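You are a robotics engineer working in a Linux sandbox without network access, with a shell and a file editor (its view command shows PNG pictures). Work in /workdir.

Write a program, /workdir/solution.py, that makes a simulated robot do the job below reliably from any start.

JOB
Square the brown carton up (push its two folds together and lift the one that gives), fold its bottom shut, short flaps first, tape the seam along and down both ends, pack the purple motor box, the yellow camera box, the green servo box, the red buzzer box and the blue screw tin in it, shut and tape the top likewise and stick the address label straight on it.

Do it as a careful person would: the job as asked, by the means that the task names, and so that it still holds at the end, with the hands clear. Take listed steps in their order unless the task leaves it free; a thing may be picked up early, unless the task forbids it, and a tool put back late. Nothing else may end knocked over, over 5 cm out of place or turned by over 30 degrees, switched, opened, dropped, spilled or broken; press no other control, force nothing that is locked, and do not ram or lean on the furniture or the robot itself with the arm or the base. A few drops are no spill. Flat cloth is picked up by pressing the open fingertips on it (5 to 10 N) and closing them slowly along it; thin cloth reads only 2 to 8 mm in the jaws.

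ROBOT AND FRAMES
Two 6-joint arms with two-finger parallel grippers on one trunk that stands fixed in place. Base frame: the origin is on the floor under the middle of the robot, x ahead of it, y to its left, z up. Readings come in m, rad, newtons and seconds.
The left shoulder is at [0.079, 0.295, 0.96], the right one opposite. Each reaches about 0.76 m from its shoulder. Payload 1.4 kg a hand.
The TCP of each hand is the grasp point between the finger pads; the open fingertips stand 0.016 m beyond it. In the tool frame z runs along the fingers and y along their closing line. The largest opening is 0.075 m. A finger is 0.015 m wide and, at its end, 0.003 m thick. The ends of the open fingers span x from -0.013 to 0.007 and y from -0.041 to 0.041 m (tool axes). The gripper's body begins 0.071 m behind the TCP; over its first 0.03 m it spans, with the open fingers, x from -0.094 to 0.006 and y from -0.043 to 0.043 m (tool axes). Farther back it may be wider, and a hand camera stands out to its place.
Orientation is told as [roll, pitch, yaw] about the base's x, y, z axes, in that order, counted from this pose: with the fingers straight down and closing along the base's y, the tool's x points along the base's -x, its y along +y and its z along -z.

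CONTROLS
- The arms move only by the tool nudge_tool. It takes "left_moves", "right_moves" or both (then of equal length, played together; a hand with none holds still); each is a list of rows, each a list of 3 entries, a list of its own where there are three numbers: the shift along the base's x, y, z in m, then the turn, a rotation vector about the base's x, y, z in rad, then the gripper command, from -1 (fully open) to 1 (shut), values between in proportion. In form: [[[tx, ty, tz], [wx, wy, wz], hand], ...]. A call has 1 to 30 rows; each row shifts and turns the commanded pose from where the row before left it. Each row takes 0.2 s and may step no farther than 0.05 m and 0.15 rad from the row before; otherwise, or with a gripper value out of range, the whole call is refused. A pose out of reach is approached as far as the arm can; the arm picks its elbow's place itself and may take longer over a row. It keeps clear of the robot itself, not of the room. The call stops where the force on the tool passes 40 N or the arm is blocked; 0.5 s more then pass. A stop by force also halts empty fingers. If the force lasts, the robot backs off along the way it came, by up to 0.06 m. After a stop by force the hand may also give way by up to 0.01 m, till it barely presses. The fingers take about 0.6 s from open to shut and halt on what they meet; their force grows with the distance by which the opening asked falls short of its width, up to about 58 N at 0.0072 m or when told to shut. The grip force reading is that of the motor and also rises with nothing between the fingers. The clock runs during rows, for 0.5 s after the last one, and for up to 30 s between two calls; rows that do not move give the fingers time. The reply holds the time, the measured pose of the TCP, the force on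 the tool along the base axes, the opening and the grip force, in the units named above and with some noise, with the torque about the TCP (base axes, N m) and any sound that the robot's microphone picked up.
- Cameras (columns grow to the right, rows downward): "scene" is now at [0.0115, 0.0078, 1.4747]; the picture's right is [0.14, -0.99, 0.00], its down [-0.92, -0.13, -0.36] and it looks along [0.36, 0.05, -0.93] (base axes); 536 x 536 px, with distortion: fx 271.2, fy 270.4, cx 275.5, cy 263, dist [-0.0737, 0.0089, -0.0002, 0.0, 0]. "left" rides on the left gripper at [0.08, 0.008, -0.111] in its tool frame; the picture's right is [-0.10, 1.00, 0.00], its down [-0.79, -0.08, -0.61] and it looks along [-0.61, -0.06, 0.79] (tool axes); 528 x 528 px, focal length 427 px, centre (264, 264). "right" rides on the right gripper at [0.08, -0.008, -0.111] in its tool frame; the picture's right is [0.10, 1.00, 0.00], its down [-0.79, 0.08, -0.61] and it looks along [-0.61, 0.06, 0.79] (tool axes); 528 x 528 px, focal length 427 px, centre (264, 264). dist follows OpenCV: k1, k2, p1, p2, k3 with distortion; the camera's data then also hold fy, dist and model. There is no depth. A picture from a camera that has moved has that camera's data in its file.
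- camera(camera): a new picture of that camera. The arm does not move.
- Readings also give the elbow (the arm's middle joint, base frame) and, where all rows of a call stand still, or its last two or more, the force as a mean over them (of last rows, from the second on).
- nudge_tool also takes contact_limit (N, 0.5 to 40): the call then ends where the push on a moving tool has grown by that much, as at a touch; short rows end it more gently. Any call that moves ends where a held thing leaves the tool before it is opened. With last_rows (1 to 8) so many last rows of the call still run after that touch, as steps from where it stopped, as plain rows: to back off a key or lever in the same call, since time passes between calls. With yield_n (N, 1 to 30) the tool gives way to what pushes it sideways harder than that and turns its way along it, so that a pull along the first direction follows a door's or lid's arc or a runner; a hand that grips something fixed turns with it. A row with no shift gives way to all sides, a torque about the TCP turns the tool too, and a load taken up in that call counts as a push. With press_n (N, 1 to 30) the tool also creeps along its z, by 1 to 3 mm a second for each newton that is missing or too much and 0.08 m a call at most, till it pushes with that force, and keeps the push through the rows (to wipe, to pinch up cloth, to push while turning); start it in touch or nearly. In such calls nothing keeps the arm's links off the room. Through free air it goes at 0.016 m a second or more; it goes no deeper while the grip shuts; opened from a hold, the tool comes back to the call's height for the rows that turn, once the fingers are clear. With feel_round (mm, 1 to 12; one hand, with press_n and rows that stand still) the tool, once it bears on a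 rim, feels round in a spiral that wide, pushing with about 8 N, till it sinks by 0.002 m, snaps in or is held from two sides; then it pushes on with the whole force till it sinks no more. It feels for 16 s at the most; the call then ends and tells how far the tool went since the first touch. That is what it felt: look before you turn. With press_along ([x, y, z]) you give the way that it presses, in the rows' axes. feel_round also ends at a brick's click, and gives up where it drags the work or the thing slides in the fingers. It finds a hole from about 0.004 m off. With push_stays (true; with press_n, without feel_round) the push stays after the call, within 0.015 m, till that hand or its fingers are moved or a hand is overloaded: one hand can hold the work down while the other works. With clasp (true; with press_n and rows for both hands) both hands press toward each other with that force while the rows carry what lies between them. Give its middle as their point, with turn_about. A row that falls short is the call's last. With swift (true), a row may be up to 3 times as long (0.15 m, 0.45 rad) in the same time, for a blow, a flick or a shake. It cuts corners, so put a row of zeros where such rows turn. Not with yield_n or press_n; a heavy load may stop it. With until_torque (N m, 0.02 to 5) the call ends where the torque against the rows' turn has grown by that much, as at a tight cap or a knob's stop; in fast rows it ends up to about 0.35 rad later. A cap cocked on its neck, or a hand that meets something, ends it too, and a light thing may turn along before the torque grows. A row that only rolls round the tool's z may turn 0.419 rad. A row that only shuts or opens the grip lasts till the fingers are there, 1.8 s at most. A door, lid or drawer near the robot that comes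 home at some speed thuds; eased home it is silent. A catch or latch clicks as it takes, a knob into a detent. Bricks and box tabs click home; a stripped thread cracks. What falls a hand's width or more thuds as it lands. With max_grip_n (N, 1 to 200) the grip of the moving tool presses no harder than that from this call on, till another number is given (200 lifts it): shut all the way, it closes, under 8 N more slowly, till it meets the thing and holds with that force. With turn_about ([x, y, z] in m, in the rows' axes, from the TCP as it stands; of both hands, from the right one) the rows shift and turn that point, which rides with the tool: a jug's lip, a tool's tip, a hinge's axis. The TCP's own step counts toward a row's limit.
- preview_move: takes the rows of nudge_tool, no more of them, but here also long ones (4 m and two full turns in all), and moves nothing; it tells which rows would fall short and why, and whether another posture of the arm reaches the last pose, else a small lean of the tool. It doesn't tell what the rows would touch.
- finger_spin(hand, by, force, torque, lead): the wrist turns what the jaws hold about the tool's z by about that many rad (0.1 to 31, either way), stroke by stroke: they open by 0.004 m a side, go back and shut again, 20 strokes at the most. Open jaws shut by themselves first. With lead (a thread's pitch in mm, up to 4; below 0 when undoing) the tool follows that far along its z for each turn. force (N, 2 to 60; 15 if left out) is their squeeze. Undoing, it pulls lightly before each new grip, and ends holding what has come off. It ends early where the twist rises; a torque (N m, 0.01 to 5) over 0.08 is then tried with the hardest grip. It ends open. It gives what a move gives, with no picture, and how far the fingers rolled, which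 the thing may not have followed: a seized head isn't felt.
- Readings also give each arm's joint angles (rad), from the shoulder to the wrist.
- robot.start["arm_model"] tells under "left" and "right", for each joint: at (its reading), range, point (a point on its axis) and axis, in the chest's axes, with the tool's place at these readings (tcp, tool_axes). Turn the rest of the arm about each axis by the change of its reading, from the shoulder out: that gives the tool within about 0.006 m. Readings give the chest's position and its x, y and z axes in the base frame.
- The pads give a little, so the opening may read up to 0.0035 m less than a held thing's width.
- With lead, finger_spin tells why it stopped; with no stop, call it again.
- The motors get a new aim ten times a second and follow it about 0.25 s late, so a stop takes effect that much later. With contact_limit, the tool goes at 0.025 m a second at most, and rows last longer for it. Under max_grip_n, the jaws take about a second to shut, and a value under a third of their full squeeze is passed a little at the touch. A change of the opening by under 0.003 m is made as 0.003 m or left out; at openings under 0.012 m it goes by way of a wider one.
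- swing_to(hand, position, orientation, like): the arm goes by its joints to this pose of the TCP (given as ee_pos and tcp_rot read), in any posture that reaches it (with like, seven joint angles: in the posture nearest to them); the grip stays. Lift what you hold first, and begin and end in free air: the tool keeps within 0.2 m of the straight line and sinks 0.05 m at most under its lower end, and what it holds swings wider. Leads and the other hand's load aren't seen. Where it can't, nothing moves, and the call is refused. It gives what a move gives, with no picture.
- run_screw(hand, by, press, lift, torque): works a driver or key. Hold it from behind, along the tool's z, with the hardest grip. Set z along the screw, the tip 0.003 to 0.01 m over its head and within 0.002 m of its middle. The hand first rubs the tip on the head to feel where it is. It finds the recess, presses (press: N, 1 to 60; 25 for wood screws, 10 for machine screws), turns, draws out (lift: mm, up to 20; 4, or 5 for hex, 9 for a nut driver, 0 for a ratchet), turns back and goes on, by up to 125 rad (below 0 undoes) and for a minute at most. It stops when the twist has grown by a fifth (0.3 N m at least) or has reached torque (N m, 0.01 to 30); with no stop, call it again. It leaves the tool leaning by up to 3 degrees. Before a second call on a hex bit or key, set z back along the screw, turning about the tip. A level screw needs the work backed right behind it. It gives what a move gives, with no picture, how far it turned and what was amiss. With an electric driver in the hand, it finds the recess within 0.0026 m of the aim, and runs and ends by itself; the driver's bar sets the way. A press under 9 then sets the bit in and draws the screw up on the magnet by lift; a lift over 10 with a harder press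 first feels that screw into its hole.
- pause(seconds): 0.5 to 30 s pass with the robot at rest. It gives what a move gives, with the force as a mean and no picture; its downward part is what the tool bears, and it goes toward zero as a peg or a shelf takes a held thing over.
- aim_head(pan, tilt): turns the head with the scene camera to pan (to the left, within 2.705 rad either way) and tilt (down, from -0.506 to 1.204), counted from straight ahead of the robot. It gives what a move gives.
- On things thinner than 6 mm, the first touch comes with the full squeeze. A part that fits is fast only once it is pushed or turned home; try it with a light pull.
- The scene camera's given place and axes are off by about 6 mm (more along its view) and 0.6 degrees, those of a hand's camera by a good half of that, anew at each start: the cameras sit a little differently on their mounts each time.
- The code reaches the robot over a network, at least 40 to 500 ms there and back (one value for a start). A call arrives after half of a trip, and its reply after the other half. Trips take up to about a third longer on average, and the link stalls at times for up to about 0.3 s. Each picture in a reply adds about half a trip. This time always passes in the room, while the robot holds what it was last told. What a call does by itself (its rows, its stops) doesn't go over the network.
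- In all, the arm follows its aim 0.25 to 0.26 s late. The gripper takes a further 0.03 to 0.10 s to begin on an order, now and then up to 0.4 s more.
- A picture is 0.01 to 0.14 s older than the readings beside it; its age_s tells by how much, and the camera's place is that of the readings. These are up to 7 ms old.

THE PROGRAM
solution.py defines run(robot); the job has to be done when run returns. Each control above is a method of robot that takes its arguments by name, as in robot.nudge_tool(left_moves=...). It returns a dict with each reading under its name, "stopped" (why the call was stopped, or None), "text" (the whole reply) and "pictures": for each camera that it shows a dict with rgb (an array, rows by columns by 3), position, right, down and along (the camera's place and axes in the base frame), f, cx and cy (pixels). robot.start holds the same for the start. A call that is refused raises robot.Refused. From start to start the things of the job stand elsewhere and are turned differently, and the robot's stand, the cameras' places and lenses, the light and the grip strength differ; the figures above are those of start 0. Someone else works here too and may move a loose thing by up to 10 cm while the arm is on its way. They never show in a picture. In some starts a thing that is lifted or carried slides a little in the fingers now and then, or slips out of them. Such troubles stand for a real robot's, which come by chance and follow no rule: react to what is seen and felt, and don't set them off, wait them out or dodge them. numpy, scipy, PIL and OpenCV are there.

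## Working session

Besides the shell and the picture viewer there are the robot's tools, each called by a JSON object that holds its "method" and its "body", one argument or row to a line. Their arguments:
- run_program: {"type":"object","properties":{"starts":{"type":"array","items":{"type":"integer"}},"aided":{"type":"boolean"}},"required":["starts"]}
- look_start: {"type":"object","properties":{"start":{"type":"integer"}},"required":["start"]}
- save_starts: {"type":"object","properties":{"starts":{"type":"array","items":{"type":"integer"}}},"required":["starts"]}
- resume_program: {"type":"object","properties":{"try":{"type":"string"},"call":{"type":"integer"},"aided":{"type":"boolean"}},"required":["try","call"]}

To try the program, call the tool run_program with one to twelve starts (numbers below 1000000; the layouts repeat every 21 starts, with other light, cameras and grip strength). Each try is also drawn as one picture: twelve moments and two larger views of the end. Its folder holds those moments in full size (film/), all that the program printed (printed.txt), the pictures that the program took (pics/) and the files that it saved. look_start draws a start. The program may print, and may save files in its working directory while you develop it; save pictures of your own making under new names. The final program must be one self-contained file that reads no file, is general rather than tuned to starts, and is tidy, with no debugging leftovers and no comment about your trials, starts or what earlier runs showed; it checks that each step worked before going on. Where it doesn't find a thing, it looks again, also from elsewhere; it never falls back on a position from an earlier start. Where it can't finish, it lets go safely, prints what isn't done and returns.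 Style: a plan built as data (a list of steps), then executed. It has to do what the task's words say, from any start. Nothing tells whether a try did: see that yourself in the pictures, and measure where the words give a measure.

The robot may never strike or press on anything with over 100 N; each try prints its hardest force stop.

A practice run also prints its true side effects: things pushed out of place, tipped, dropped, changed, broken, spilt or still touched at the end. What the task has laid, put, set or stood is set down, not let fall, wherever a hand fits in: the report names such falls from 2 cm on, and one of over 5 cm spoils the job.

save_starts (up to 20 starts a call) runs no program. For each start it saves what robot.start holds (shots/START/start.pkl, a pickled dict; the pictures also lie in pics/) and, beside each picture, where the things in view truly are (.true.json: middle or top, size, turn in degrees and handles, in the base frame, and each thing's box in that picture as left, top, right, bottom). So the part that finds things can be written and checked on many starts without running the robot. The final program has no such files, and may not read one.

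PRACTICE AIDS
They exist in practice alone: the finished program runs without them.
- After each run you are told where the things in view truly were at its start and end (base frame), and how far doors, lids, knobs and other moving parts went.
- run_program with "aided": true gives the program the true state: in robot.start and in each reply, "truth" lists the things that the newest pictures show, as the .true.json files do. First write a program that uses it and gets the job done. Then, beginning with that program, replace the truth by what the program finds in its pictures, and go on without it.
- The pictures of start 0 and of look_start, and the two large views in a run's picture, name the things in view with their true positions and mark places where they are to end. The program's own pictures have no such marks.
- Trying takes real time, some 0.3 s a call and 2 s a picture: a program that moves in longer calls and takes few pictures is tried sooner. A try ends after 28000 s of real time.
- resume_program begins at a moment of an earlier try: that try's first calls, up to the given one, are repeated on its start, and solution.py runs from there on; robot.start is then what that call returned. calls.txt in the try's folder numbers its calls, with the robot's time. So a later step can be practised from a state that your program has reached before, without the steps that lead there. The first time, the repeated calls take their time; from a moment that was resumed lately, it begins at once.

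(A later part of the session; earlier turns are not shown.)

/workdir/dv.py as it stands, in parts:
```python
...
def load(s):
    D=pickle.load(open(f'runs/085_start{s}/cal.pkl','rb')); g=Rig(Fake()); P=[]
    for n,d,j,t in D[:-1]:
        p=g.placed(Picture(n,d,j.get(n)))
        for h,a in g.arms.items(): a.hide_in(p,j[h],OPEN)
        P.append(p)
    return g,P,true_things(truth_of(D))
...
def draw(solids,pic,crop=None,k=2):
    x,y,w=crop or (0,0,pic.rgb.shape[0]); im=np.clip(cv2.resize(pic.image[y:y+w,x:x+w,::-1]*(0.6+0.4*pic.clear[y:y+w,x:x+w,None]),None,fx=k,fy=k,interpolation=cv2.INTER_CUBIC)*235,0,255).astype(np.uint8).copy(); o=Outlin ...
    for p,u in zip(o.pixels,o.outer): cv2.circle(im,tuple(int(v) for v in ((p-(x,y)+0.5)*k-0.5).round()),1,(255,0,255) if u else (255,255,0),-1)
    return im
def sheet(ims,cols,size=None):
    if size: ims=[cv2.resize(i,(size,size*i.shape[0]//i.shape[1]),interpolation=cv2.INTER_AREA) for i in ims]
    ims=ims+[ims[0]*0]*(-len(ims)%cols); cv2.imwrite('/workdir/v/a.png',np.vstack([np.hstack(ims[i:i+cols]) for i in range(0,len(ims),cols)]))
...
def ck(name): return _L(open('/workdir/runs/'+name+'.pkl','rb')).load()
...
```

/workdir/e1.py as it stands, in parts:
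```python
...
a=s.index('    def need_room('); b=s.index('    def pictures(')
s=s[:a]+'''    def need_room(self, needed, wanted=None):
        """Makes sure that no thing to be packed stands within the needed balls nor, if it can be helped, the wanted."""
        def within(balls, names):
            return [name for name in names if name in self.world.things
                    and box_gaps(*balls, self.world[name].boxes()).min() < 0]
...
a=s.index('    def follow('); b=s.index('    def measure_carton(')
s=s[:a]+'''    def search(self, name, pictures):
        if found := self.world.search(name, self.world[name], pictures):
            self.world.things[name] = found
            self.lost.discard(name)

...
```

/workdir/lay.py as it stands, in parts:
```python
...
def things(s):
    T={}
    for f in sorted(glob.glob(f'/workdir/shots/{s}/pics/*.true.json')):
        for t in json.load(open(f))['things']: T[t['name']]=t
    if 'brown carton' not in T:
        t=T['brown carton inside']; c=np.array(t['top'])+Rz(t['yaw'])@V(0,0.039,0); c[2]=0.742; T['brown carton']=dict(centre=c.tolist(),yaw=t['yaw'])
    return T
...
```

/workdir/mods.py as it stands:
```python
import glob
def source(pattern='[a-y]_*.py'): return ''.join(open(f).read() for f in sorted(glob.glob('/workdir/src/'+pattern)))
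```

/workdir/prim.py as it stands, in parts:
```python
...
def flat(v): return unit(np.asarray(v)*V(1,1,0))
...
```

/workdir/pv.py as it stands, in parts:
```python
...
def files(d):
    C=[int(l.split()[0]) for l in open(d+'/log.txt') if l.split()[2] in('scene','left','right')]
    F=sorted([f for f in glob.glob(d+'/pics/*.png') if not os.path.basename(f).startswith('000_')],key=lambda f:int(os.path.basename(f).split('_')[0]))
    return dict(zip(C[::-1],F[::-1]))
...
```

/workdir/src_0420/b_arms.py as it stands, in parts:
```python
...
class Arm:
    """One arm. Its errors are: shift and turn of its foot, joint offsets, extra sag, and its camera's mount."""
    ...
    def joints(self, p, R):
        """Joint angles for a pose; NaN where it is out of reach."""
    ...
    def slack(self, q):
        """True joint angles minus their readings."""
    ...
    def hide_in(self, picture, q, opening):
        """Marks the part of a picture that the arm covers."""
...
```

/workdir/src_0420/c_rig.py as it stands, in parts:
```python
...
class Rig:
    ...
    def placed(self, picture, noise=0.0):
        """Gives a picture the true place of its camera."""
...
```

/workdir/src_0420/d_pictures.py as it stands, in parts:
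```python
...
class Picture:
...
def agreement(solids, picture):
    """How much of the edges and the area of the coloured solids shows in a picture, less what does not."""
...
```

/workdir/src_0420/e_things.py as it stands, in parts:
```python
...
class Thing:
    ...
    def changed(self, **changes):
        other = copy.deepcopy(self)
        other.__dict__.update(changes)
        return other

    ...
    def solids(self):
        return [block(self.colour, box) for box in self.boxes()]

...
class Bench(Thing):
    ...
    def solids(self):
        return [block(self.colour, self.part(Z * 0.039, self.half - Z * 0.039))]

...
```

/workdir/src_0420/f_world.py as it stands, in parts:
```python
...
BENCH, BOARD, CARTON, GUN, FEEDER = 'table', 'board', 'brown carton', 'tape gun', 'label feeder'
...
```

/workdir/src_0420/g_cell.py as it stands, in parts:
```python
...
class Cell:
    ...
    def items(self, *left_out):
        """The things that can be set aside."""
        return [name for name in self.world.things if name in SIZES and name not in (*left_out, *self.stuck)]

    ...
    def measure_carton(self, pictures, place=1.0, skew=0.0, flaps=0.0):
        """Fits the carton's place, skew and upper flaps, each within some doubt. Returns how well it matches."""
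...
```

```bash
cd /workdir && cat src/y_*.py; cat dry.py; cat dv.py; cat pv.py
```

```text
# ---------------------------------------------------------------------------------------------------------------------
# The plan
# ---------------------------------------------------------------------------------------------------------------------

Step = namedtuple('Step', 'text action arguments', defaults=[()])

PLAN = [
    Step('find the things and calibrate the arms', get_ready),
    Step('square the carton up', square_up),
    Step('stand it bottom up', stand_up),
    Step('slide it in front of the robot', slide_to, [SHORT_FLAP_SPOT]),
    Step("fold the bottom's short flaps", fold_bottom_short_flaps),
    Step('lay the tape gun ready', lay_gun_crosswise),
    Step('turn the carton for taping', slide_to, [TAPING_SPOT]),
    Step("fold the bottom's long flaps", fold_long_flaps),
    Step('tape the bottom', tape_seam),
    Step('turn the carton over', turn_over),
    Step('turn it for packing', slide_to, [PACKING_SPOT]),
    Step("bend the top's short flaps out", flare_short_flaps),
    *(Step(f'pack the {name}', pack, [name]) for name in SLOTS),
    Step("fold the top's short flaps", fold_top_short_flaps),
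    Step('turn the carton for taping', slide_to, [TAPING_SPOT]),
    Step("fold the top's long flaps", fold_long_flaps),
    Step('tape the top', tape_seam),
    Step('stick the label on', stick_label),
    Step('put the tape gun back', put_gun_back),
    Step('take the hands clear', Cell.park),
]


def let_go_safely(cell):
    """Takes the hands up and away from the work, and sets down what they hold."""
    rig = cell.rig
    for hand in SIDE:
        if rig.width[hand] == 0 and rig.opening(hand) > 0.001 and not len(cell.load[hand]):
            rig.jaws(hand, 0.03)
        if not cell.parked(hand):
            rig.nudge(hand, 0.04 * Z, step=0.01)
    try:
        for hand, held in list(cell.held.items()):
            set_down(cell, hand, held.way)
            cell.world.things[held.name] = held.item
        if cell.grip:
            cell.park('left')
            lay_gun(cell)
        cell.park()
    except Trouble as trouble:
        print(f'Letting go: {trouble}')


def carry_out(cell, step):
    """Does a step, making room and trying again where need be. Returns what went wrong in the end, if anything."""
    failures, pending = [], {}                          # pending: things to set aside, with the space to keep out of
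    for _ in range(16):
        try:
            for name in reversed(list(pending)):
                cell.look(name)
                if not set_aside(cell, name, pending[name]):
                    cell.stuck.add(name)
                del pending[name]
            step.action(cell, *step.arguments)
            cell.stuck.clear()
            return None
        except InTheWay as trouble:
            further = {name: joined(trouble.swept, *pending.values()) for name in trouble.names if name not in pending}
            if not further:
                cell.stuck.add(pending.popitem()[0])
            pending.update(further)
        except Trouble as trouble:
            print(f'{step.text}: {trouble}')
            failures += [trouble] * (not isinstance(trouble, Moved))
            let_go_safely(cell)
            if len(failures) == 4:
                break
    return str(failures[-1] if failures else 'there is no room')


def run(robot):
    cell = Cell(robot)
    for index, step in enumerate(PLAN):
        if reason := carry_out(cell, step):
            print(f'Stopped, because {reason}. Not done: ' + '; '.join(step.text for step in PLAN[index:]))
            return
    print('The carton is packed, taped and labelled.')
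"""kinematic dry run of the PLAN on the modelled layouts"""
from dv import *
import sys,traceback
V=False
class Dry:
    def __init__(s):
        s.start=pickle.load(open('/workdir/shots/0/start.pkl','rb')); s.r=dict(s.start); s.A={h:Arm(h) for h in SIDE}; s.t=0
        s.P={h:(np.array(s.r[h+'_ee_pos']),Rotation.from_euler('xyz',s.r[h+'_tcp_rot']).as_matrix()@DOWN) for h in SIDE}; s.low=9
    def rep(s,**k):
        for h,(p,R) in s.P.items(): s.r[h+'_ee_pos']=p; s.r[h+'_tcp_rot']=Rotation.from_matrix(R@DOWN).as_euler('xyz'); s.r[h+'_joint angles']=np.insert(s.A[h].joints(p,R),2,0)
        return {**s.r,'stopped':None,'heard':'rip',**k}
    def nudge_tool(s,left_moves=None,right_moves=None,contact_limit=None,**k):
        if contact_limit: return s.rep(stopped='touch')
        s.t+=0.2*len(left_moves or right_moves)+0.7
        for h,M in(('left',left_moves),('right',right_moves)):
            for d,w,gr in M or []:
                assert norm(d)<=0.05 and norm(w)<=0.15,('row',d,w); p,R=s.P[h]; s.P[h]=p+d,spin(w)@R; m=s.A[h].reach(s.P[h])
                if m<-0.02 : s.low=min(s.low,m)
                if m<-5: raise Trouble('DRY out of reach '+h)
                s.r[h+'_opening']=(1-gr)/2*OPEN if gr<1 else s.shut(h)
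        return s.rep()
    def shut(s,h):
        p=s.P[h][0]; c=s.cell
        if h in c.held: return c.held[h].width
        for n in [n for n in c.world.things if n in SIZES]:
            if norm(c.world[n].pose()[0]-p)<0.025: return c.world[n].size[0]
        if h=='right' and(c.grip or GUN in c.world.things and norm(c.world[GUN].pose()[0]-p)<0.08): return HANDLE
        return 0.003
    def pause(s,seconds): s.t+=seconds; return s.rep()
    def aim_head(s,**k): return s.rep()
Cell.pictures=lambda s,*c:[None]
def _look(s,*n):
    s.park()
    if s.outcomes: s.world.things[CARTON]=s.outcomes[0]; s.outcomes=[]
    if NOISE:
        for k,t in s.world.things.items():
            if k not in(BENCH,BOARD): t.place=t.place+RNG.normal(0,1,3)*(0.0007,0.0007,0.4)
Cell.look=_look; NOISE=int(os.environ.get('NOISE',0)); RNG=np.random.default_rng(NOISE)
_ex=Cell.expect
def ex(s,n,**k):
    if NOISE and 'place' in k: k['place']=k['place']+RNG.normal(0,1,3)*(0.005,0.005,2)
    _ex(s,n,**k)
Cell.expect=ex
Cell.confirm=lambda s,n,w,*c:w
Cell.measure_carton=lambda s,*a,**k:1
Cell.see_flap_pair=lambda s:(s.park(),s.carton.flaps[1,s.flap_pair()])[1]
import dv
dv.measure_grip=lambda *a:None
Roller.felt=lambda s,n:0
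TAPED=[0]
Carton.tape_shares=lambda s,p:[TAPED[0]]*2
def _after(name,v):
    f=getattr(dv,name)
    def g(*a): f(*a); TAPED[0]=v
    setattr(dv,name,g)
_after('run_tape',1); _after('swing_over',0)
World.refine=lambda s,n,t,p,k=1:(t,Fit(0,1,1))
_rg=Roller.go
def rg(s,*a,**k): m=s.middle; a=list(a); a[4:5]=[min(x,0.01) for x in a[4:5]]; _rg(s,*a,**k); s.middle=m
Roller.go=rg
_in=[False]
def _inc(c,n,p): return n not in c.world.things
dv.in_carton=_inc
_sa=dv.set_aside
def sa(c,n,k=None): p=c.world[n].place; r=_sa(c,n,k); LOG.append(f"{'aside' if r else 'STUCK'} {n.split()[0]} {norm((c.world[n].place-p)[:2]):.2f}"); return r
dv.set_aside=sa
_pc=dv.push_carton
def pc(c): _pc(c); LOG.append('push %.2f,%.2f,%.0f'%tuple(c.carton.place)); PICS.append(topview(c.world,'push'))
dv.push_carton=pc; PICS=[]
_sf=dv.slide_flat_carton
def sf(c): _sf(c); LOG.append('slide %.2f,%.2f,%.0f'%tuple(c.carton.place)); PICS.append(topview(c.world,'slide'))
dv.slide_flat_carton=sf
_ch=Cell.choose
def ch(s,hand,poses,width,cost=0.0,skip=(),extra=(),other=None,room=0.012,load=NO_LOAD):
    global WHY
    r=_ch(s,hand,poses,width,cost,skip,extra,other,room,load)
    if not r.way:
        arm=s.rig.arms[hand]; p,R=poses[0],np.broadcast_to(poses[1],poses[0].shape+(3,)); q=arm.joints(p,R); M=arm.margin(q); m=M.min(1); ok=m>0.03; i=m.argmax()
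        WHY=f'{hand} m{m.max():.2f}@{M[i].argmin()}/{M.shape[1]} q{q[i,M[i].argmin()].round(2)} n{ok.sum()}/{len(ok)}'
        if ok.any():
            names=['plate','trunk']+[n for n,t in s.world.things.items() if n not in tuple(skip)+tuple(SIZES) for b in t.boxes()]+['neigh']+['extra']*len(extra)+['arm']
            G=arm.gaps(q[ok],np.vstack([s.hand(hand,width),load]),s.world.boxes(*skip,*SIZES)+list(extra),other); i=G.min((1,2)).argmax(); w,k=np.unravel_index(G[i].argmin(),G[i].shape); WHY+=f' gap {G[i].min():.3f} {names[k]}@{w}'
    return r
Cell.choose=ch
_bo=dv.best_of
def bo(*C):
    b=max(C,key=lambda c:c.score); f=sys._getframe(1).f_code.co_name
    if not b.way: raise Trouble('no pose in '+f+' '+WHY)
    b=_bo(*C); m=Arm(b.hand).reach((np.array([w[0] for w in b.way]),np.array([w[1] for w in b.way]))).min()
    if m<0.1 or V: LOG.append(f'{f}:{b.hand[0]} m{m:.2f}'+(f' s{b.score:.2f}' if V else ''))
    return b
dv.best_of=bo
class Stop(Exception): pass
def _raise(c): raise Stop()
def dry(s,first=1,last=99):
    global LOG
    TAPED[0]=0; r=Dry(); c=Cell(r); r.cell=c; c.world=layout(s); c.padding=0; ims=[]; out=[]; t0=time.time()
    for i,st in enumerate(PLAN):
        if i<first or i>last: continue
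        LOG=[]; r.low=9; _in[0]=False; why=None
        try: why=carry_out(c,st)
        except Stop as e:
            why='@'+'/'.join(f.name+':'+str(f.lineno) for f in traceback.extract_tb(e.__context__.__traceback__)[1:5])
        if LOG or why or r.low<0: out.append(f"[{i}] "+', '.join(LOG)+(f' LOW {r.low:.2f}' if r.low<0 else '')+(' FAIL '+why if why else ''))
        if i in(1,5,8,11,22) or why: ims.append(topview(c.world,f'{s}:{i}'))
        if why: break
    print(s,f'{r.t:.0f}s/{time.time()-t0:.0f}s',' '.join(out),flush=True); return ims,c
if __name__=='__main__':
    dv.print=lambda *a:LOG.append('<'+str(a[0]).split(': ',1)[-1]+'>'); dv.let_go_safely=_raise; A=[int(a) for a in sys.argv[1:]] or range(21); V=len(A)==1; ims=[]
    for s in A: I=dry(s,1,int(os.environ.get('LAST',99)))[0]; ims+=PICS*V+I if V else I[-1:]
    sheet(ims,4)
"""dev helpers: exec the modules, load calibration data, draw overlays"""
import mods,pickle,time,os
exec(mods.source(os.environ.get('MODS','[a-y]_*.py')))
np.set_printoptions(precision=4,suppress=True,linewidth=170)
class Fake:
    def __init__(s): s.start=pickle.load(open('/workdir/shots/0/start.pkl','rb'))
def truth_of(D):
    T={}
    for d in D:
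        for t in d[3]: T[t['name']]=t
    return T
def true_things(T):
    o={n:vec(*T[n]['centre'][:2],T[n]['yaw']) for n in SIZES if n in T}
    for k,n,d in((CARTON,'brown carton',180),(FEEDER,'address label',-90),(GUN,'red tape gun',0)):
        if n in T: o[k]=vec(*T[n]['centre'][:2],T[n]['yaw']+d)
    return o
def load(s):
    D=pickle.load(open(f'runs/085_start{s}/cal.pkl','rb')); g=Rig(Fake()); P=[]
    for n,d,j,t in D[:-1]:
        p=g.placed(Picture(n,d,j.get(n)))
        for h,a in g.arms.items(): a.hide_in(p,j[h],OPEN)
        P.append(p)
    return g,P,true_things(truth_of(D))
def errs(w,o,align=False):
    K=[k for k in o if k in w.things]; A=np.array([w[k].place for k in K]); B=np.array([o[k] for k in K]); a=0; t=0
    if align:
        a0,b0=A[:,:2].mean(0),B[:,:2].mean(0); u,v=A[:,:2]-a0,B[:,:2]-b0; a=np.degrees(np.arctan2((u[:,0]*v[:,1]-u[:,1]*v[:,0]).sum(),(u*v).sum())); A=np.c_[u@yawed(a)[:2,:2].T+b0,A[:,2]+a]
    return ' '.join(f"{k.split()[0][:3]} {d[0]*1000:.0f},{d[1]*1000:.0f},{0 if k==TIN else wrap(d[2],360 if k not in SIZES else 180 if k in(RED,GREEN) else 90):.0f}" for k,d in zip(K,A-B))
def draw(solids,pic,crop=None,k=2):
    x,y,w=crop or (0,0,pic.rgb.shape[0]); im=np.clip(cv2.resize(pic.image[y:y+w,x:x+w,::-1]*(0.6+0.4*pic.clear[y:y+w,x:x+w,None]),None,fx=k,fy=k,interpolation=cv2.INTER_CUBIC)*235,0,255).astype(np.uint8).copy(); o=Outline(solids,pic)
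    for p,u in zip(o.pixels,o.outer): cv2.circle(im,tuple(int(v) for v in ((p-(x,y)+0.5)*k-0.5).round()),1,(255,0,255) if u else (255,255,0),-1)
    return im
def sheet(ims,cols,size=None):
    if size: ims=[cv2.resize(i,(size,size*i.shape[0]//i.shape[1]),interpolation=cv2.INTER_AREA) for i in ims]
    ims=ims+[ims[0]*0]*(-len(ims)%cols); cv2.imwrite('/workdir/v/a.png',np.vstack([np.hstack(ims[i:i+cols]) for i in range(0,len(ims),cols)]))
def layout(s):
    W=pickle.load(open('/workdir/v/worlds.pkl','rb'))[s]; mk={BENCH:Bench,BOARD:Board,CARTON:Carton,GUN:Gun,FEEDER:Feeder}
    return World({k:(mk[k]() if k in mk else Item(k)).changed(place=p) for k,p in W.items()})
def topview(w,tag='',marks=(),S=400):
    im=np.full((int(0.66*S),int(1.1*S),3),255,np.uint8); px=lambda P:np.round(np.c_[(0.55-P[:,1])*S,(0.86-P[:,0])*S]).astype(np.int32)
    C={'table':(200,230,200),'card':(120,160,200),'purple':(160,40,140),'yellow':(0,220,220),'green':(0,150,0),'red':(0,0,220),'blue':(220,60,0),'tape':(0,120,220),'white':(190,190,190),'dark':(0,0,0),None:(60,60,60)}
    for t in sorted(w.things.values(),key=lambda t:t.height):
        for so in t.solids(): h=cv2.convexHull(px(so.corners.reshape(-1,3))); cv2.fillConvexPoly(im,h,C[so.colour]); cv2.polylines(im,[h],True,(70,70,70),1)
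    for x in(.3,.5,.7):
        for y in(-.3,0,.3): cv2.drawMarker(im,tuple(int(v) for v in px(np.array([[x,y]]))[0]),(255,0,255),0,6)
    for m in marks: cv2.circle(im,tuple(int(v) for v in px(np.array([m]))[0]),3,(0,0,0),-1)
    cv2.putText(im,str(tag),(5,20),0,0.6,(0,0,0),2); return im
import sys
class _L(pickle.Unpickler):
    def find_class(s,m,n): return globals()[n] if n in globals() and isinstance(globals()[n],type) and not m.startswith(('numpy','builtins','scipy','copyreg')) else super().find_class(m,n)
    def persistent_load(s,i): return None
def ck(name): return _L(open('/workdir/runs/'+name+'.pkl','rb')).load()
import json,pv
def pic_at(run,call,cell):
    f=pv.files('/workdir/runs/'+run)[call]; d=json.load(open(f[:-4]+'.json')); d['rgb']=cv2.imread(f)[...,::-1].copy()
    return cell.rig.placed(Picture('scene',d,None))
"""pv.py [run] cols size call[:x,y,w] ... : montage of the pictures taken at these calls"""
import sys,glob,cv2,numpy as np,os
def files(d):
    C=[int(l.split()[0]) for l in open(d+'/log.txt') if l.split()[2] in('scene','left','right')]
    F=sorted([f for f in glob.glob(d+'/pics/*.png') if not os.path.basename(f).startswith('000_')],key=lambda f:int(os.path.basename(f).split('_')[0]))
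    return dict(zip(C[::-1],F[::-1]))
if __name__=='__main__':
    a=sys.argv[1:]; d=sorted(glob.glob('/workdir/runs/*'))[-1]
    if '_' in a[0]: d='/workdir/runs/'+a.pop(0)
    cols,size=int(a[0]),int(a[1]); M=files(d); I=[]
    for t in a[2:]:
        c,*r=t.split(':'); im=cv2.imread(M[int(c)])
        if r: x,y,w=map(int,r[0].split(',')); im=im[y:y+w,x:x+w]
        im=cv2.resize(im,(size,size),interpolation=cv2.INTER_CUBIC); cv2.putText(im,c,(4,18),0,0.6,(255,255,255),2); I.append(im)
    I+=[I[0]*0]*(-len(I)%cols); cv2.imwrite('/workdir/v/a.png',np.vstack([np.hstack(I[i:i+cols]) for i in range(0,len(I),cols)]))
```

```bash
cd /workdir && ls runs | tail -8; sed -n 44,100p runs/094_start4/log.txt | cut -c1-170; grep -n "lift_fold" runs/094_start11/log.txt | grep -E "scene|left " | head; grep -n "lift_fold" runs/094_start13/log.txt | grep -E " scene | left " | head;  grep -n "lift_fold" runs/094_start14/log.txt | grep -E " scene | left " | head
```

```text
093_start13
093_start14
093_start16
093_start9
094_start11
094_start13
094_start14
094_start4
44 0 scene approach_carton:1382/confirm:1363   
45 0 left approach_carton:1382/confirm:1363   
46 116 3 lift_fold:1568/hold_flap_down:1552 lF[-2 -1  3] o0.0 324.8,107.2,6.8  
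47 117 1 lift_fold:1568/hold_flap_down:1552 lF[-2  2  2] o0.0 326.9,102.0,7.0  
48 118 1 lift_fold:1568/hold_flap_down:1552 lF[-3  1  2] o0.0 330.1,104.0,7.0  
49 118 1 lift_fold:1568/hold_flap_down:1552 lF[-2  2  2] o0.0 334.2,103.9,7.1  
50 119 1 lift_fold:1568/hold_flap_down:1552 lF[-2  3  2] o0.0 337.7,103.9,7.1  
51 121 5 lift_fold:1568/hold_flap_down:1554 lF[-3  2  6] o0.0 344.3,104.7,3.3  
52 123 8 lift_fold:1568/hold_flap_down:1555 lF[-3  2 10] o0.0 343.9,103.4,0.5  
53 124 4 lift_fold:1570/follow:539 rF[1 0 2] o0.0 440.7,-159.2,17.0  
54 126 3 lift_fold:1570/follow:539 rF[-1 -1  2] o0.0 441.6,-153.7,1.4  
55 127 3 square_up:1683/lift_fold:1573 rF[-6 -8  6] o0.0 439.9,-138.3,-1.2  
56 128 4 square_up:1683/lift_fold:1573 rF[ 5 -2 -3] o0.0 443.3,-133.4,18.6  
57 130 4 square_up:1683/lift_fold:1573 rF[ 1 -2 -4] o0.0 445.1,-120.7,44.7  
58 131 4 square_up:1683/lift_fold:1573 rF[ 2 -2 -4] o0.0 446.1,-107.7,69.5  
59 0 scene square_up:1683/lift_fold:1578   
60 0 left square_up:1683/lift_fold:1578   
61 134 10 square_up:1683/lift_fold:1584 rF[ 0  0 -3] o0.0 443.5,-159.0,52.8  
62 136 6 square_up:1683/lift_fold:1585 lF[ 0  1 -3] o0.0 322.2,101.9,36.5  
63 140 16 park:1290/travel_both:1281 lF[-1 -1 -3] o0.0 341.6,424.2,294.0 rF[ 3 -1  1] o0.0 341.6,-420.1,297.2  
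64 0 scene g:2784/see_carton:1405   
65 144 16 approach_carton:1381/travel_both:1281 lF[-1  2  3] o0.0 316.7,111.2,28.2 rF[-3 -1  1] o0.0 445.5,-140.0,45.3  
66 0 scene approach_carton:1382/confirm:1363   
67 0 left approach_carton:1382/confirm:1363   
68 145 3 lift_fold:1568/hold_flap_down:1552 lF[0 0 3] o0.0 318.8,115.3,5.0  
69 146 1 lift_fold:1568/hold_flap_down:1552 lF[-2  1  0] o0.0 322.4,110.4,6.7  
70 147 1 lift_fold:1568/hold_flap_down:1552 lF[0 1 0] o0.0 324.9,113.4,7.2  
71 148 1 lift_fold:1568/hold_flap_down:1552 lF[-2  2  3] o0.0 328.9,114.6,7.8  
72 148 1 lift_fold:1568/hold_flap_down:1552 lF[-3  2  3] o0.0 332.1,114.5,7.4  
73 150 5 lift_fold:1568/hold_flap_down:1554 lF[-4  3  6] o0.0 339.0,116.3,3.3  
74 152 8 lift_fold:1568/hold_flap_down:1555 lF[0 2 7] o0.0 337.1,114.4,0.4  
75 154 4 lift_fold:1570/follow:539 rF[ 0 -1  1] o0.0 445.9,-138.7,16.5  
76 155 3 lift_fold:1570/follow:539 rF[-5 -1  3] o0.0 445.8,-133.5,0.7  
77 156 3 square_up:1683/lift_fold:1573 rF[-5 -8  4] o0.0 444.7,-118.0,-1.0  
78 157 4 square_up:1683/lift_fold:1573 rF[ 6 -2 -4] o0.0 446.6,-111.8,19.1  
79 159 4 square_up:1683/lift_fold:1573 rF[ 3  0 -3] o0.0 446.9,-100.5,43.4  
80 160 4 square_up:1683/lift_fold:1573 rF[ 2  0 -4] o0.0 446.8,-90.1,66.1  
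81 0 scene square_up:1683/lift_fold:1578   
82 0 left square_up:1683/lift_fold:1578   
83 162 4 square_up:1683/lift_fold:1573 rF[ 1 -2 -3] o0.0 445.0,-74.1,87.5  
84 164 4 square_up:1683/lift_fold:1573 rF[ 0  0 -2] o0.0 441.6,-54.5,104.7  
85 165 4 square_up:1683/lift_fold:1573 rF[ 1  0 -2] o0.0 437.3,-32.4,119.3  
86 166 3 square_up:1683/lift_fold:1575 rF[ 0 -1 -2] o0.0 433.2,-9.8,129.8  
87 168 3 square_up:1683/lift_fold:1575 rF[-5 -2 -1] o0.0 430.5,14.7,140.7  
88 169 3 square_up:1683/lift_fold:1575 rF[-5 -3  0] o0.0 429.3,39.5,140.4  
89 170 3 square_up:1683/lift_fold:1575 rF[-6 -4  0] o0.0 427.3,62.7,134.6  
90 182 pause square_up:1683/lift_fold:1580   
91 187 18 square_up:1683/lift_fold:1584 rF[ 0  1 -2] o0.0 447.7,-129.5,110.9  
92 188 6 square_up:1683/lift_fold:1585 lF[ 0  0 -2] o0.0 316.3,110.7,36.4  
93 196 30 park:1290/travel_both:1281 lF[ 0  0 -2] o0.0 341.9,423.5,295.2 rF[ 2 -2  2] o0.0 340.2,-418.7,296.7  
94 0 scene g:2784/see_carton:1405   
95 203 17 pick:2037/travel:1270 rF[-8 -3  1] o63.4 640.1,-104.1,70.1  
96 0 right pick:2038/confirm:1363   
97 0 scene pick:2038/confirm:1363   
98 204 3 pick:2039/follow:539 rF[-1  0  2] o63.4 640.4,-105.1,41.2  
99 206 3 pick:2039/follow:539 rF[-7 -2  2] o63.4 642.8,-107.1,8.3  
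100 206 1 pick:2039/follow:539 rF[-9 -2  1] o63.4 645.4,-106.0,9.5  
68:68 0 scene square_up:1683/lift_fold:1578   
69:69 0 left square_up:1683/lift_fold:1578   
217:217 0 scene square_up:1683/lift_fold:1578   
218:218 0 left square_up:1683/lift_fold:1578   
62:62 0 scene square_up:1683/lift_fold:1578   
63:63 0 left square_up:1683/lift_fold:1578   
```

```bash
cd /workdir && python pv.py 094_start4 4 400 44 45 59 60 66 67 81 82 && cp v/a.png v/b.png && python pv.py 094_start11 2 400 68 69 && cp v/a.png v/c.png && python - <<'E'
import cv2,numpy as np,os
os.system('python pv.py 094_start14 2 400 62 63')
b=cv2.imread('v/b.png');c=cv2.imread('v/c.png');a=cv2.imread('v/a.png')
cv2.imwrite('v/a.png',np.vstack([b,np.hstack([c,a])]))
E
```

```text
(no output)
```

View /workdir/v/a.png

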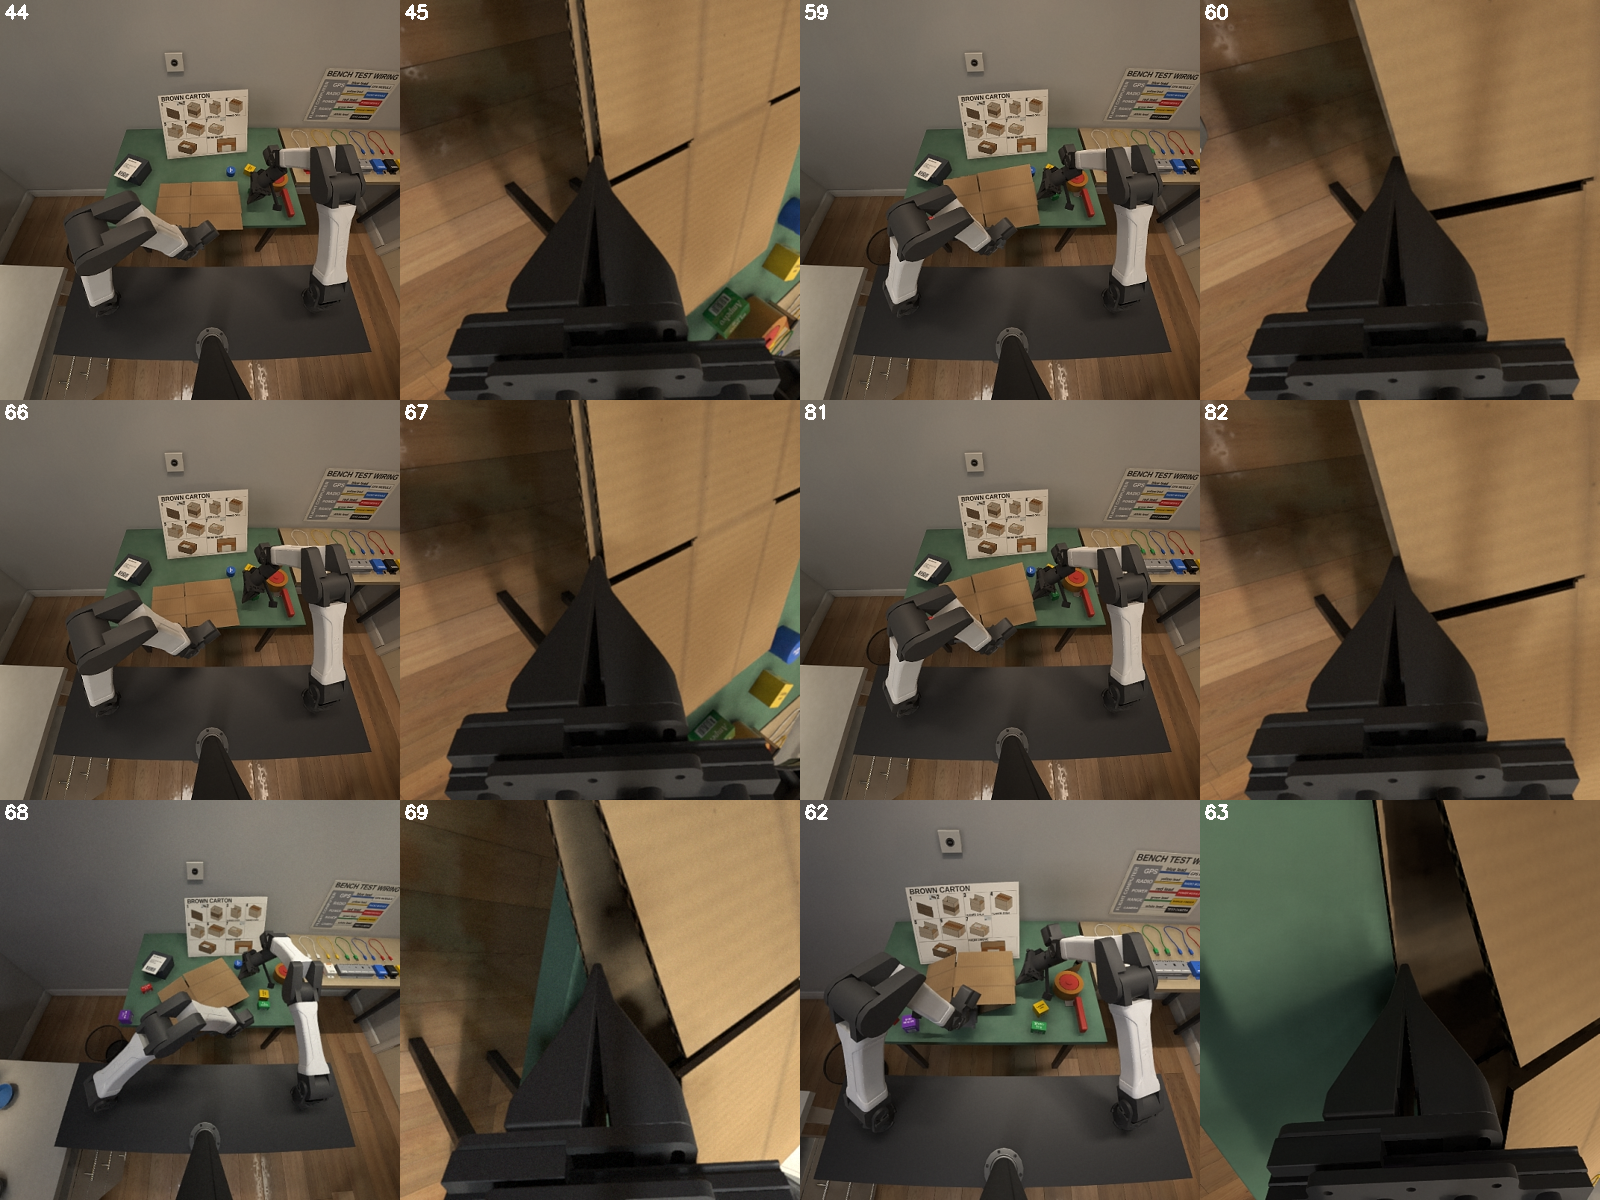

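```bash
cd /workdir && ls runs/094_start4/*.pkl runs/094_start11/*.pkl | tr '\n' ' ' | cut -c1-1500; cat >> dv.py <<'E'
def pics_at(run,calls,cell,opening=0.0):
    """pictures with the arms hidden as far as the hand pictures tell"""
    F=pv.files('/workdir/runs/'+run); P=[]; Q={}
    for c in calls:
        f=F[c]; d=json.load(open(f[:-4]+'.json')); d['rgb']=cv2.imread(f)[...,::-1].copy(); n=f[:-4].split('_')[-1]
        p=Picture(n,d,None)
        if n!='scene':
            e=cell.rig.eye[n]; R=p.R@e[1].T; p.joints=Q[n]=Arm(n).joints(p.p-R@e[0],R)
        P.append(cell.rig.placed(p))
    for p in P:
        for n,q in Q.items(): cell.rig.arms[n].hide_in(p,q+cell.rig.arms[n].slack(q),opening)
    return P
E
cat > t.py <<'E'
from dv import *
import glob,re
ims=[]
for run,call in (('094_start4',59),('094_start4',81),('094_start11',68),('094_start13',217),('094_start14',62)):
    n=max(k for k in (int(re.findall(r'c(\d+)\.pkl',f)[0]) for f in glob.glob(f'runs/{run}/c*.pkl')) if k<call)
    cell=ck(f'{run}/c{n}')[0]; P=pics_at(run,[call,call+1],cell); flat=cell.carton
    for a in (33,):
        cell.world.things[CARTON]=flat.changed(skew=a)
        m=cell.measure_carton(P,1,7); c=cell.carton
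        print(run,call,n,'match %.2f skew %.0f'%(m,c.skew),c.place-flat.place,[round(agreement(c.solids(),p)) for p in P], 'flat',[round(agreement(flat.solids(),p)) for p in P])
        ims+=[draw(c.solids(),P[0],(150,150,264),2),draw(c.solids(),P[1],None,1)]
sheet(ims,4,400)
E
python t.py
```

```text
runs/094_start11/c107.pkl runs/094_start11/c118.pkl runs/094_start11/c129.pkl runs/094_start11/c154.pkl runs/094_start11/c179.pkl runs/094_start11/c199.pkl runs/094_start11/c210.pkl runs/094_start11/c228.pkl runs/094_start11/c299.pkl runs/094_start11/c310.pkl runs/094_start11/c393.pkl runs/094_start11/c412.pkl runs/094_start11/c423.pkl runs/094_start11/c437.pkl runs/094_start11/c464.pkl runs/094_start11/c485.pkl runs/094_start11/c506.pkl runs/094_start11/c51.pkl runs/094_start11/c518.pkl runs/094_start11/c540.pkl runs/094_start11/c546.pkl runs/094_start11/c567.pkl runs/094_start11/c588.pkl runs/094_start11/c599.pkl runs/094_start11/c617.pkl runs/094_start11/c700.pkl runs/094_start11/c83.pkl runs/094_start11/s0.pkl runs/094_start11/s1.pkl runs/094_start11/s10.pkl runs/094_start11/s11.pkl runs/094_start11/s12.pkl runs/094_start11/s13.pkl runs/094_start11/s14.pkl runs/094_start11/s15.pkl runs/094_start11/s16.pkl runs/094_start11/s17.pkl runs/094_start11/s18.pkl runs/094_start11/s19.pkl runs/094_start11/s2.pkl runs/094_start11/s20.pkl runs/094_start11/s21.pkl runs/094_start11/s22.pkl runs/094_start11/s23.pkl runs/094_start11/s3.pkl runs/094_start11/s4.pkl runs/094_start11/s5.pkl runs/094_start11/s6.pkl runs/094_start11/s7.pkl runs/094_start11/s8.pkl runs/094_start11/s9.pkl runs/094_start4/c110.pkl runs/094_start4/c120.pkl runs/094_start4/c125.pkl runs/094_start4/c136.pkl runs/094_start4/c155.pkl runs/094_start4/c171.pkl runs/094_start4/c176.pkl runs/094_start4/c42.pkl runs/094_st
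094_start4 59 42 match 0.33 skew 39 [-0.008  -0.0009  3.1732] [173, 2451] flat [78, 2158]
094_start4 81 64 match 0.34 skew 37 [-0.0078 -0.0007  1.7044] [167, 2459] flat [82, 2185]
094_start11 68 51 match 0.39 skew 32 [-0.0011  0.0046  1.4046] [142, 2309] flat [52, 2020]
094_start13 217 200 match 0.41 skew 25 [0.0027 0.0064 0.8932] [172, 2119] flat [65, 1777]
094_start14 62 45 match 0.49 skew 27 [0.0051 0.0076 0.5087] [226, 1427] flat [55, 1218]
```

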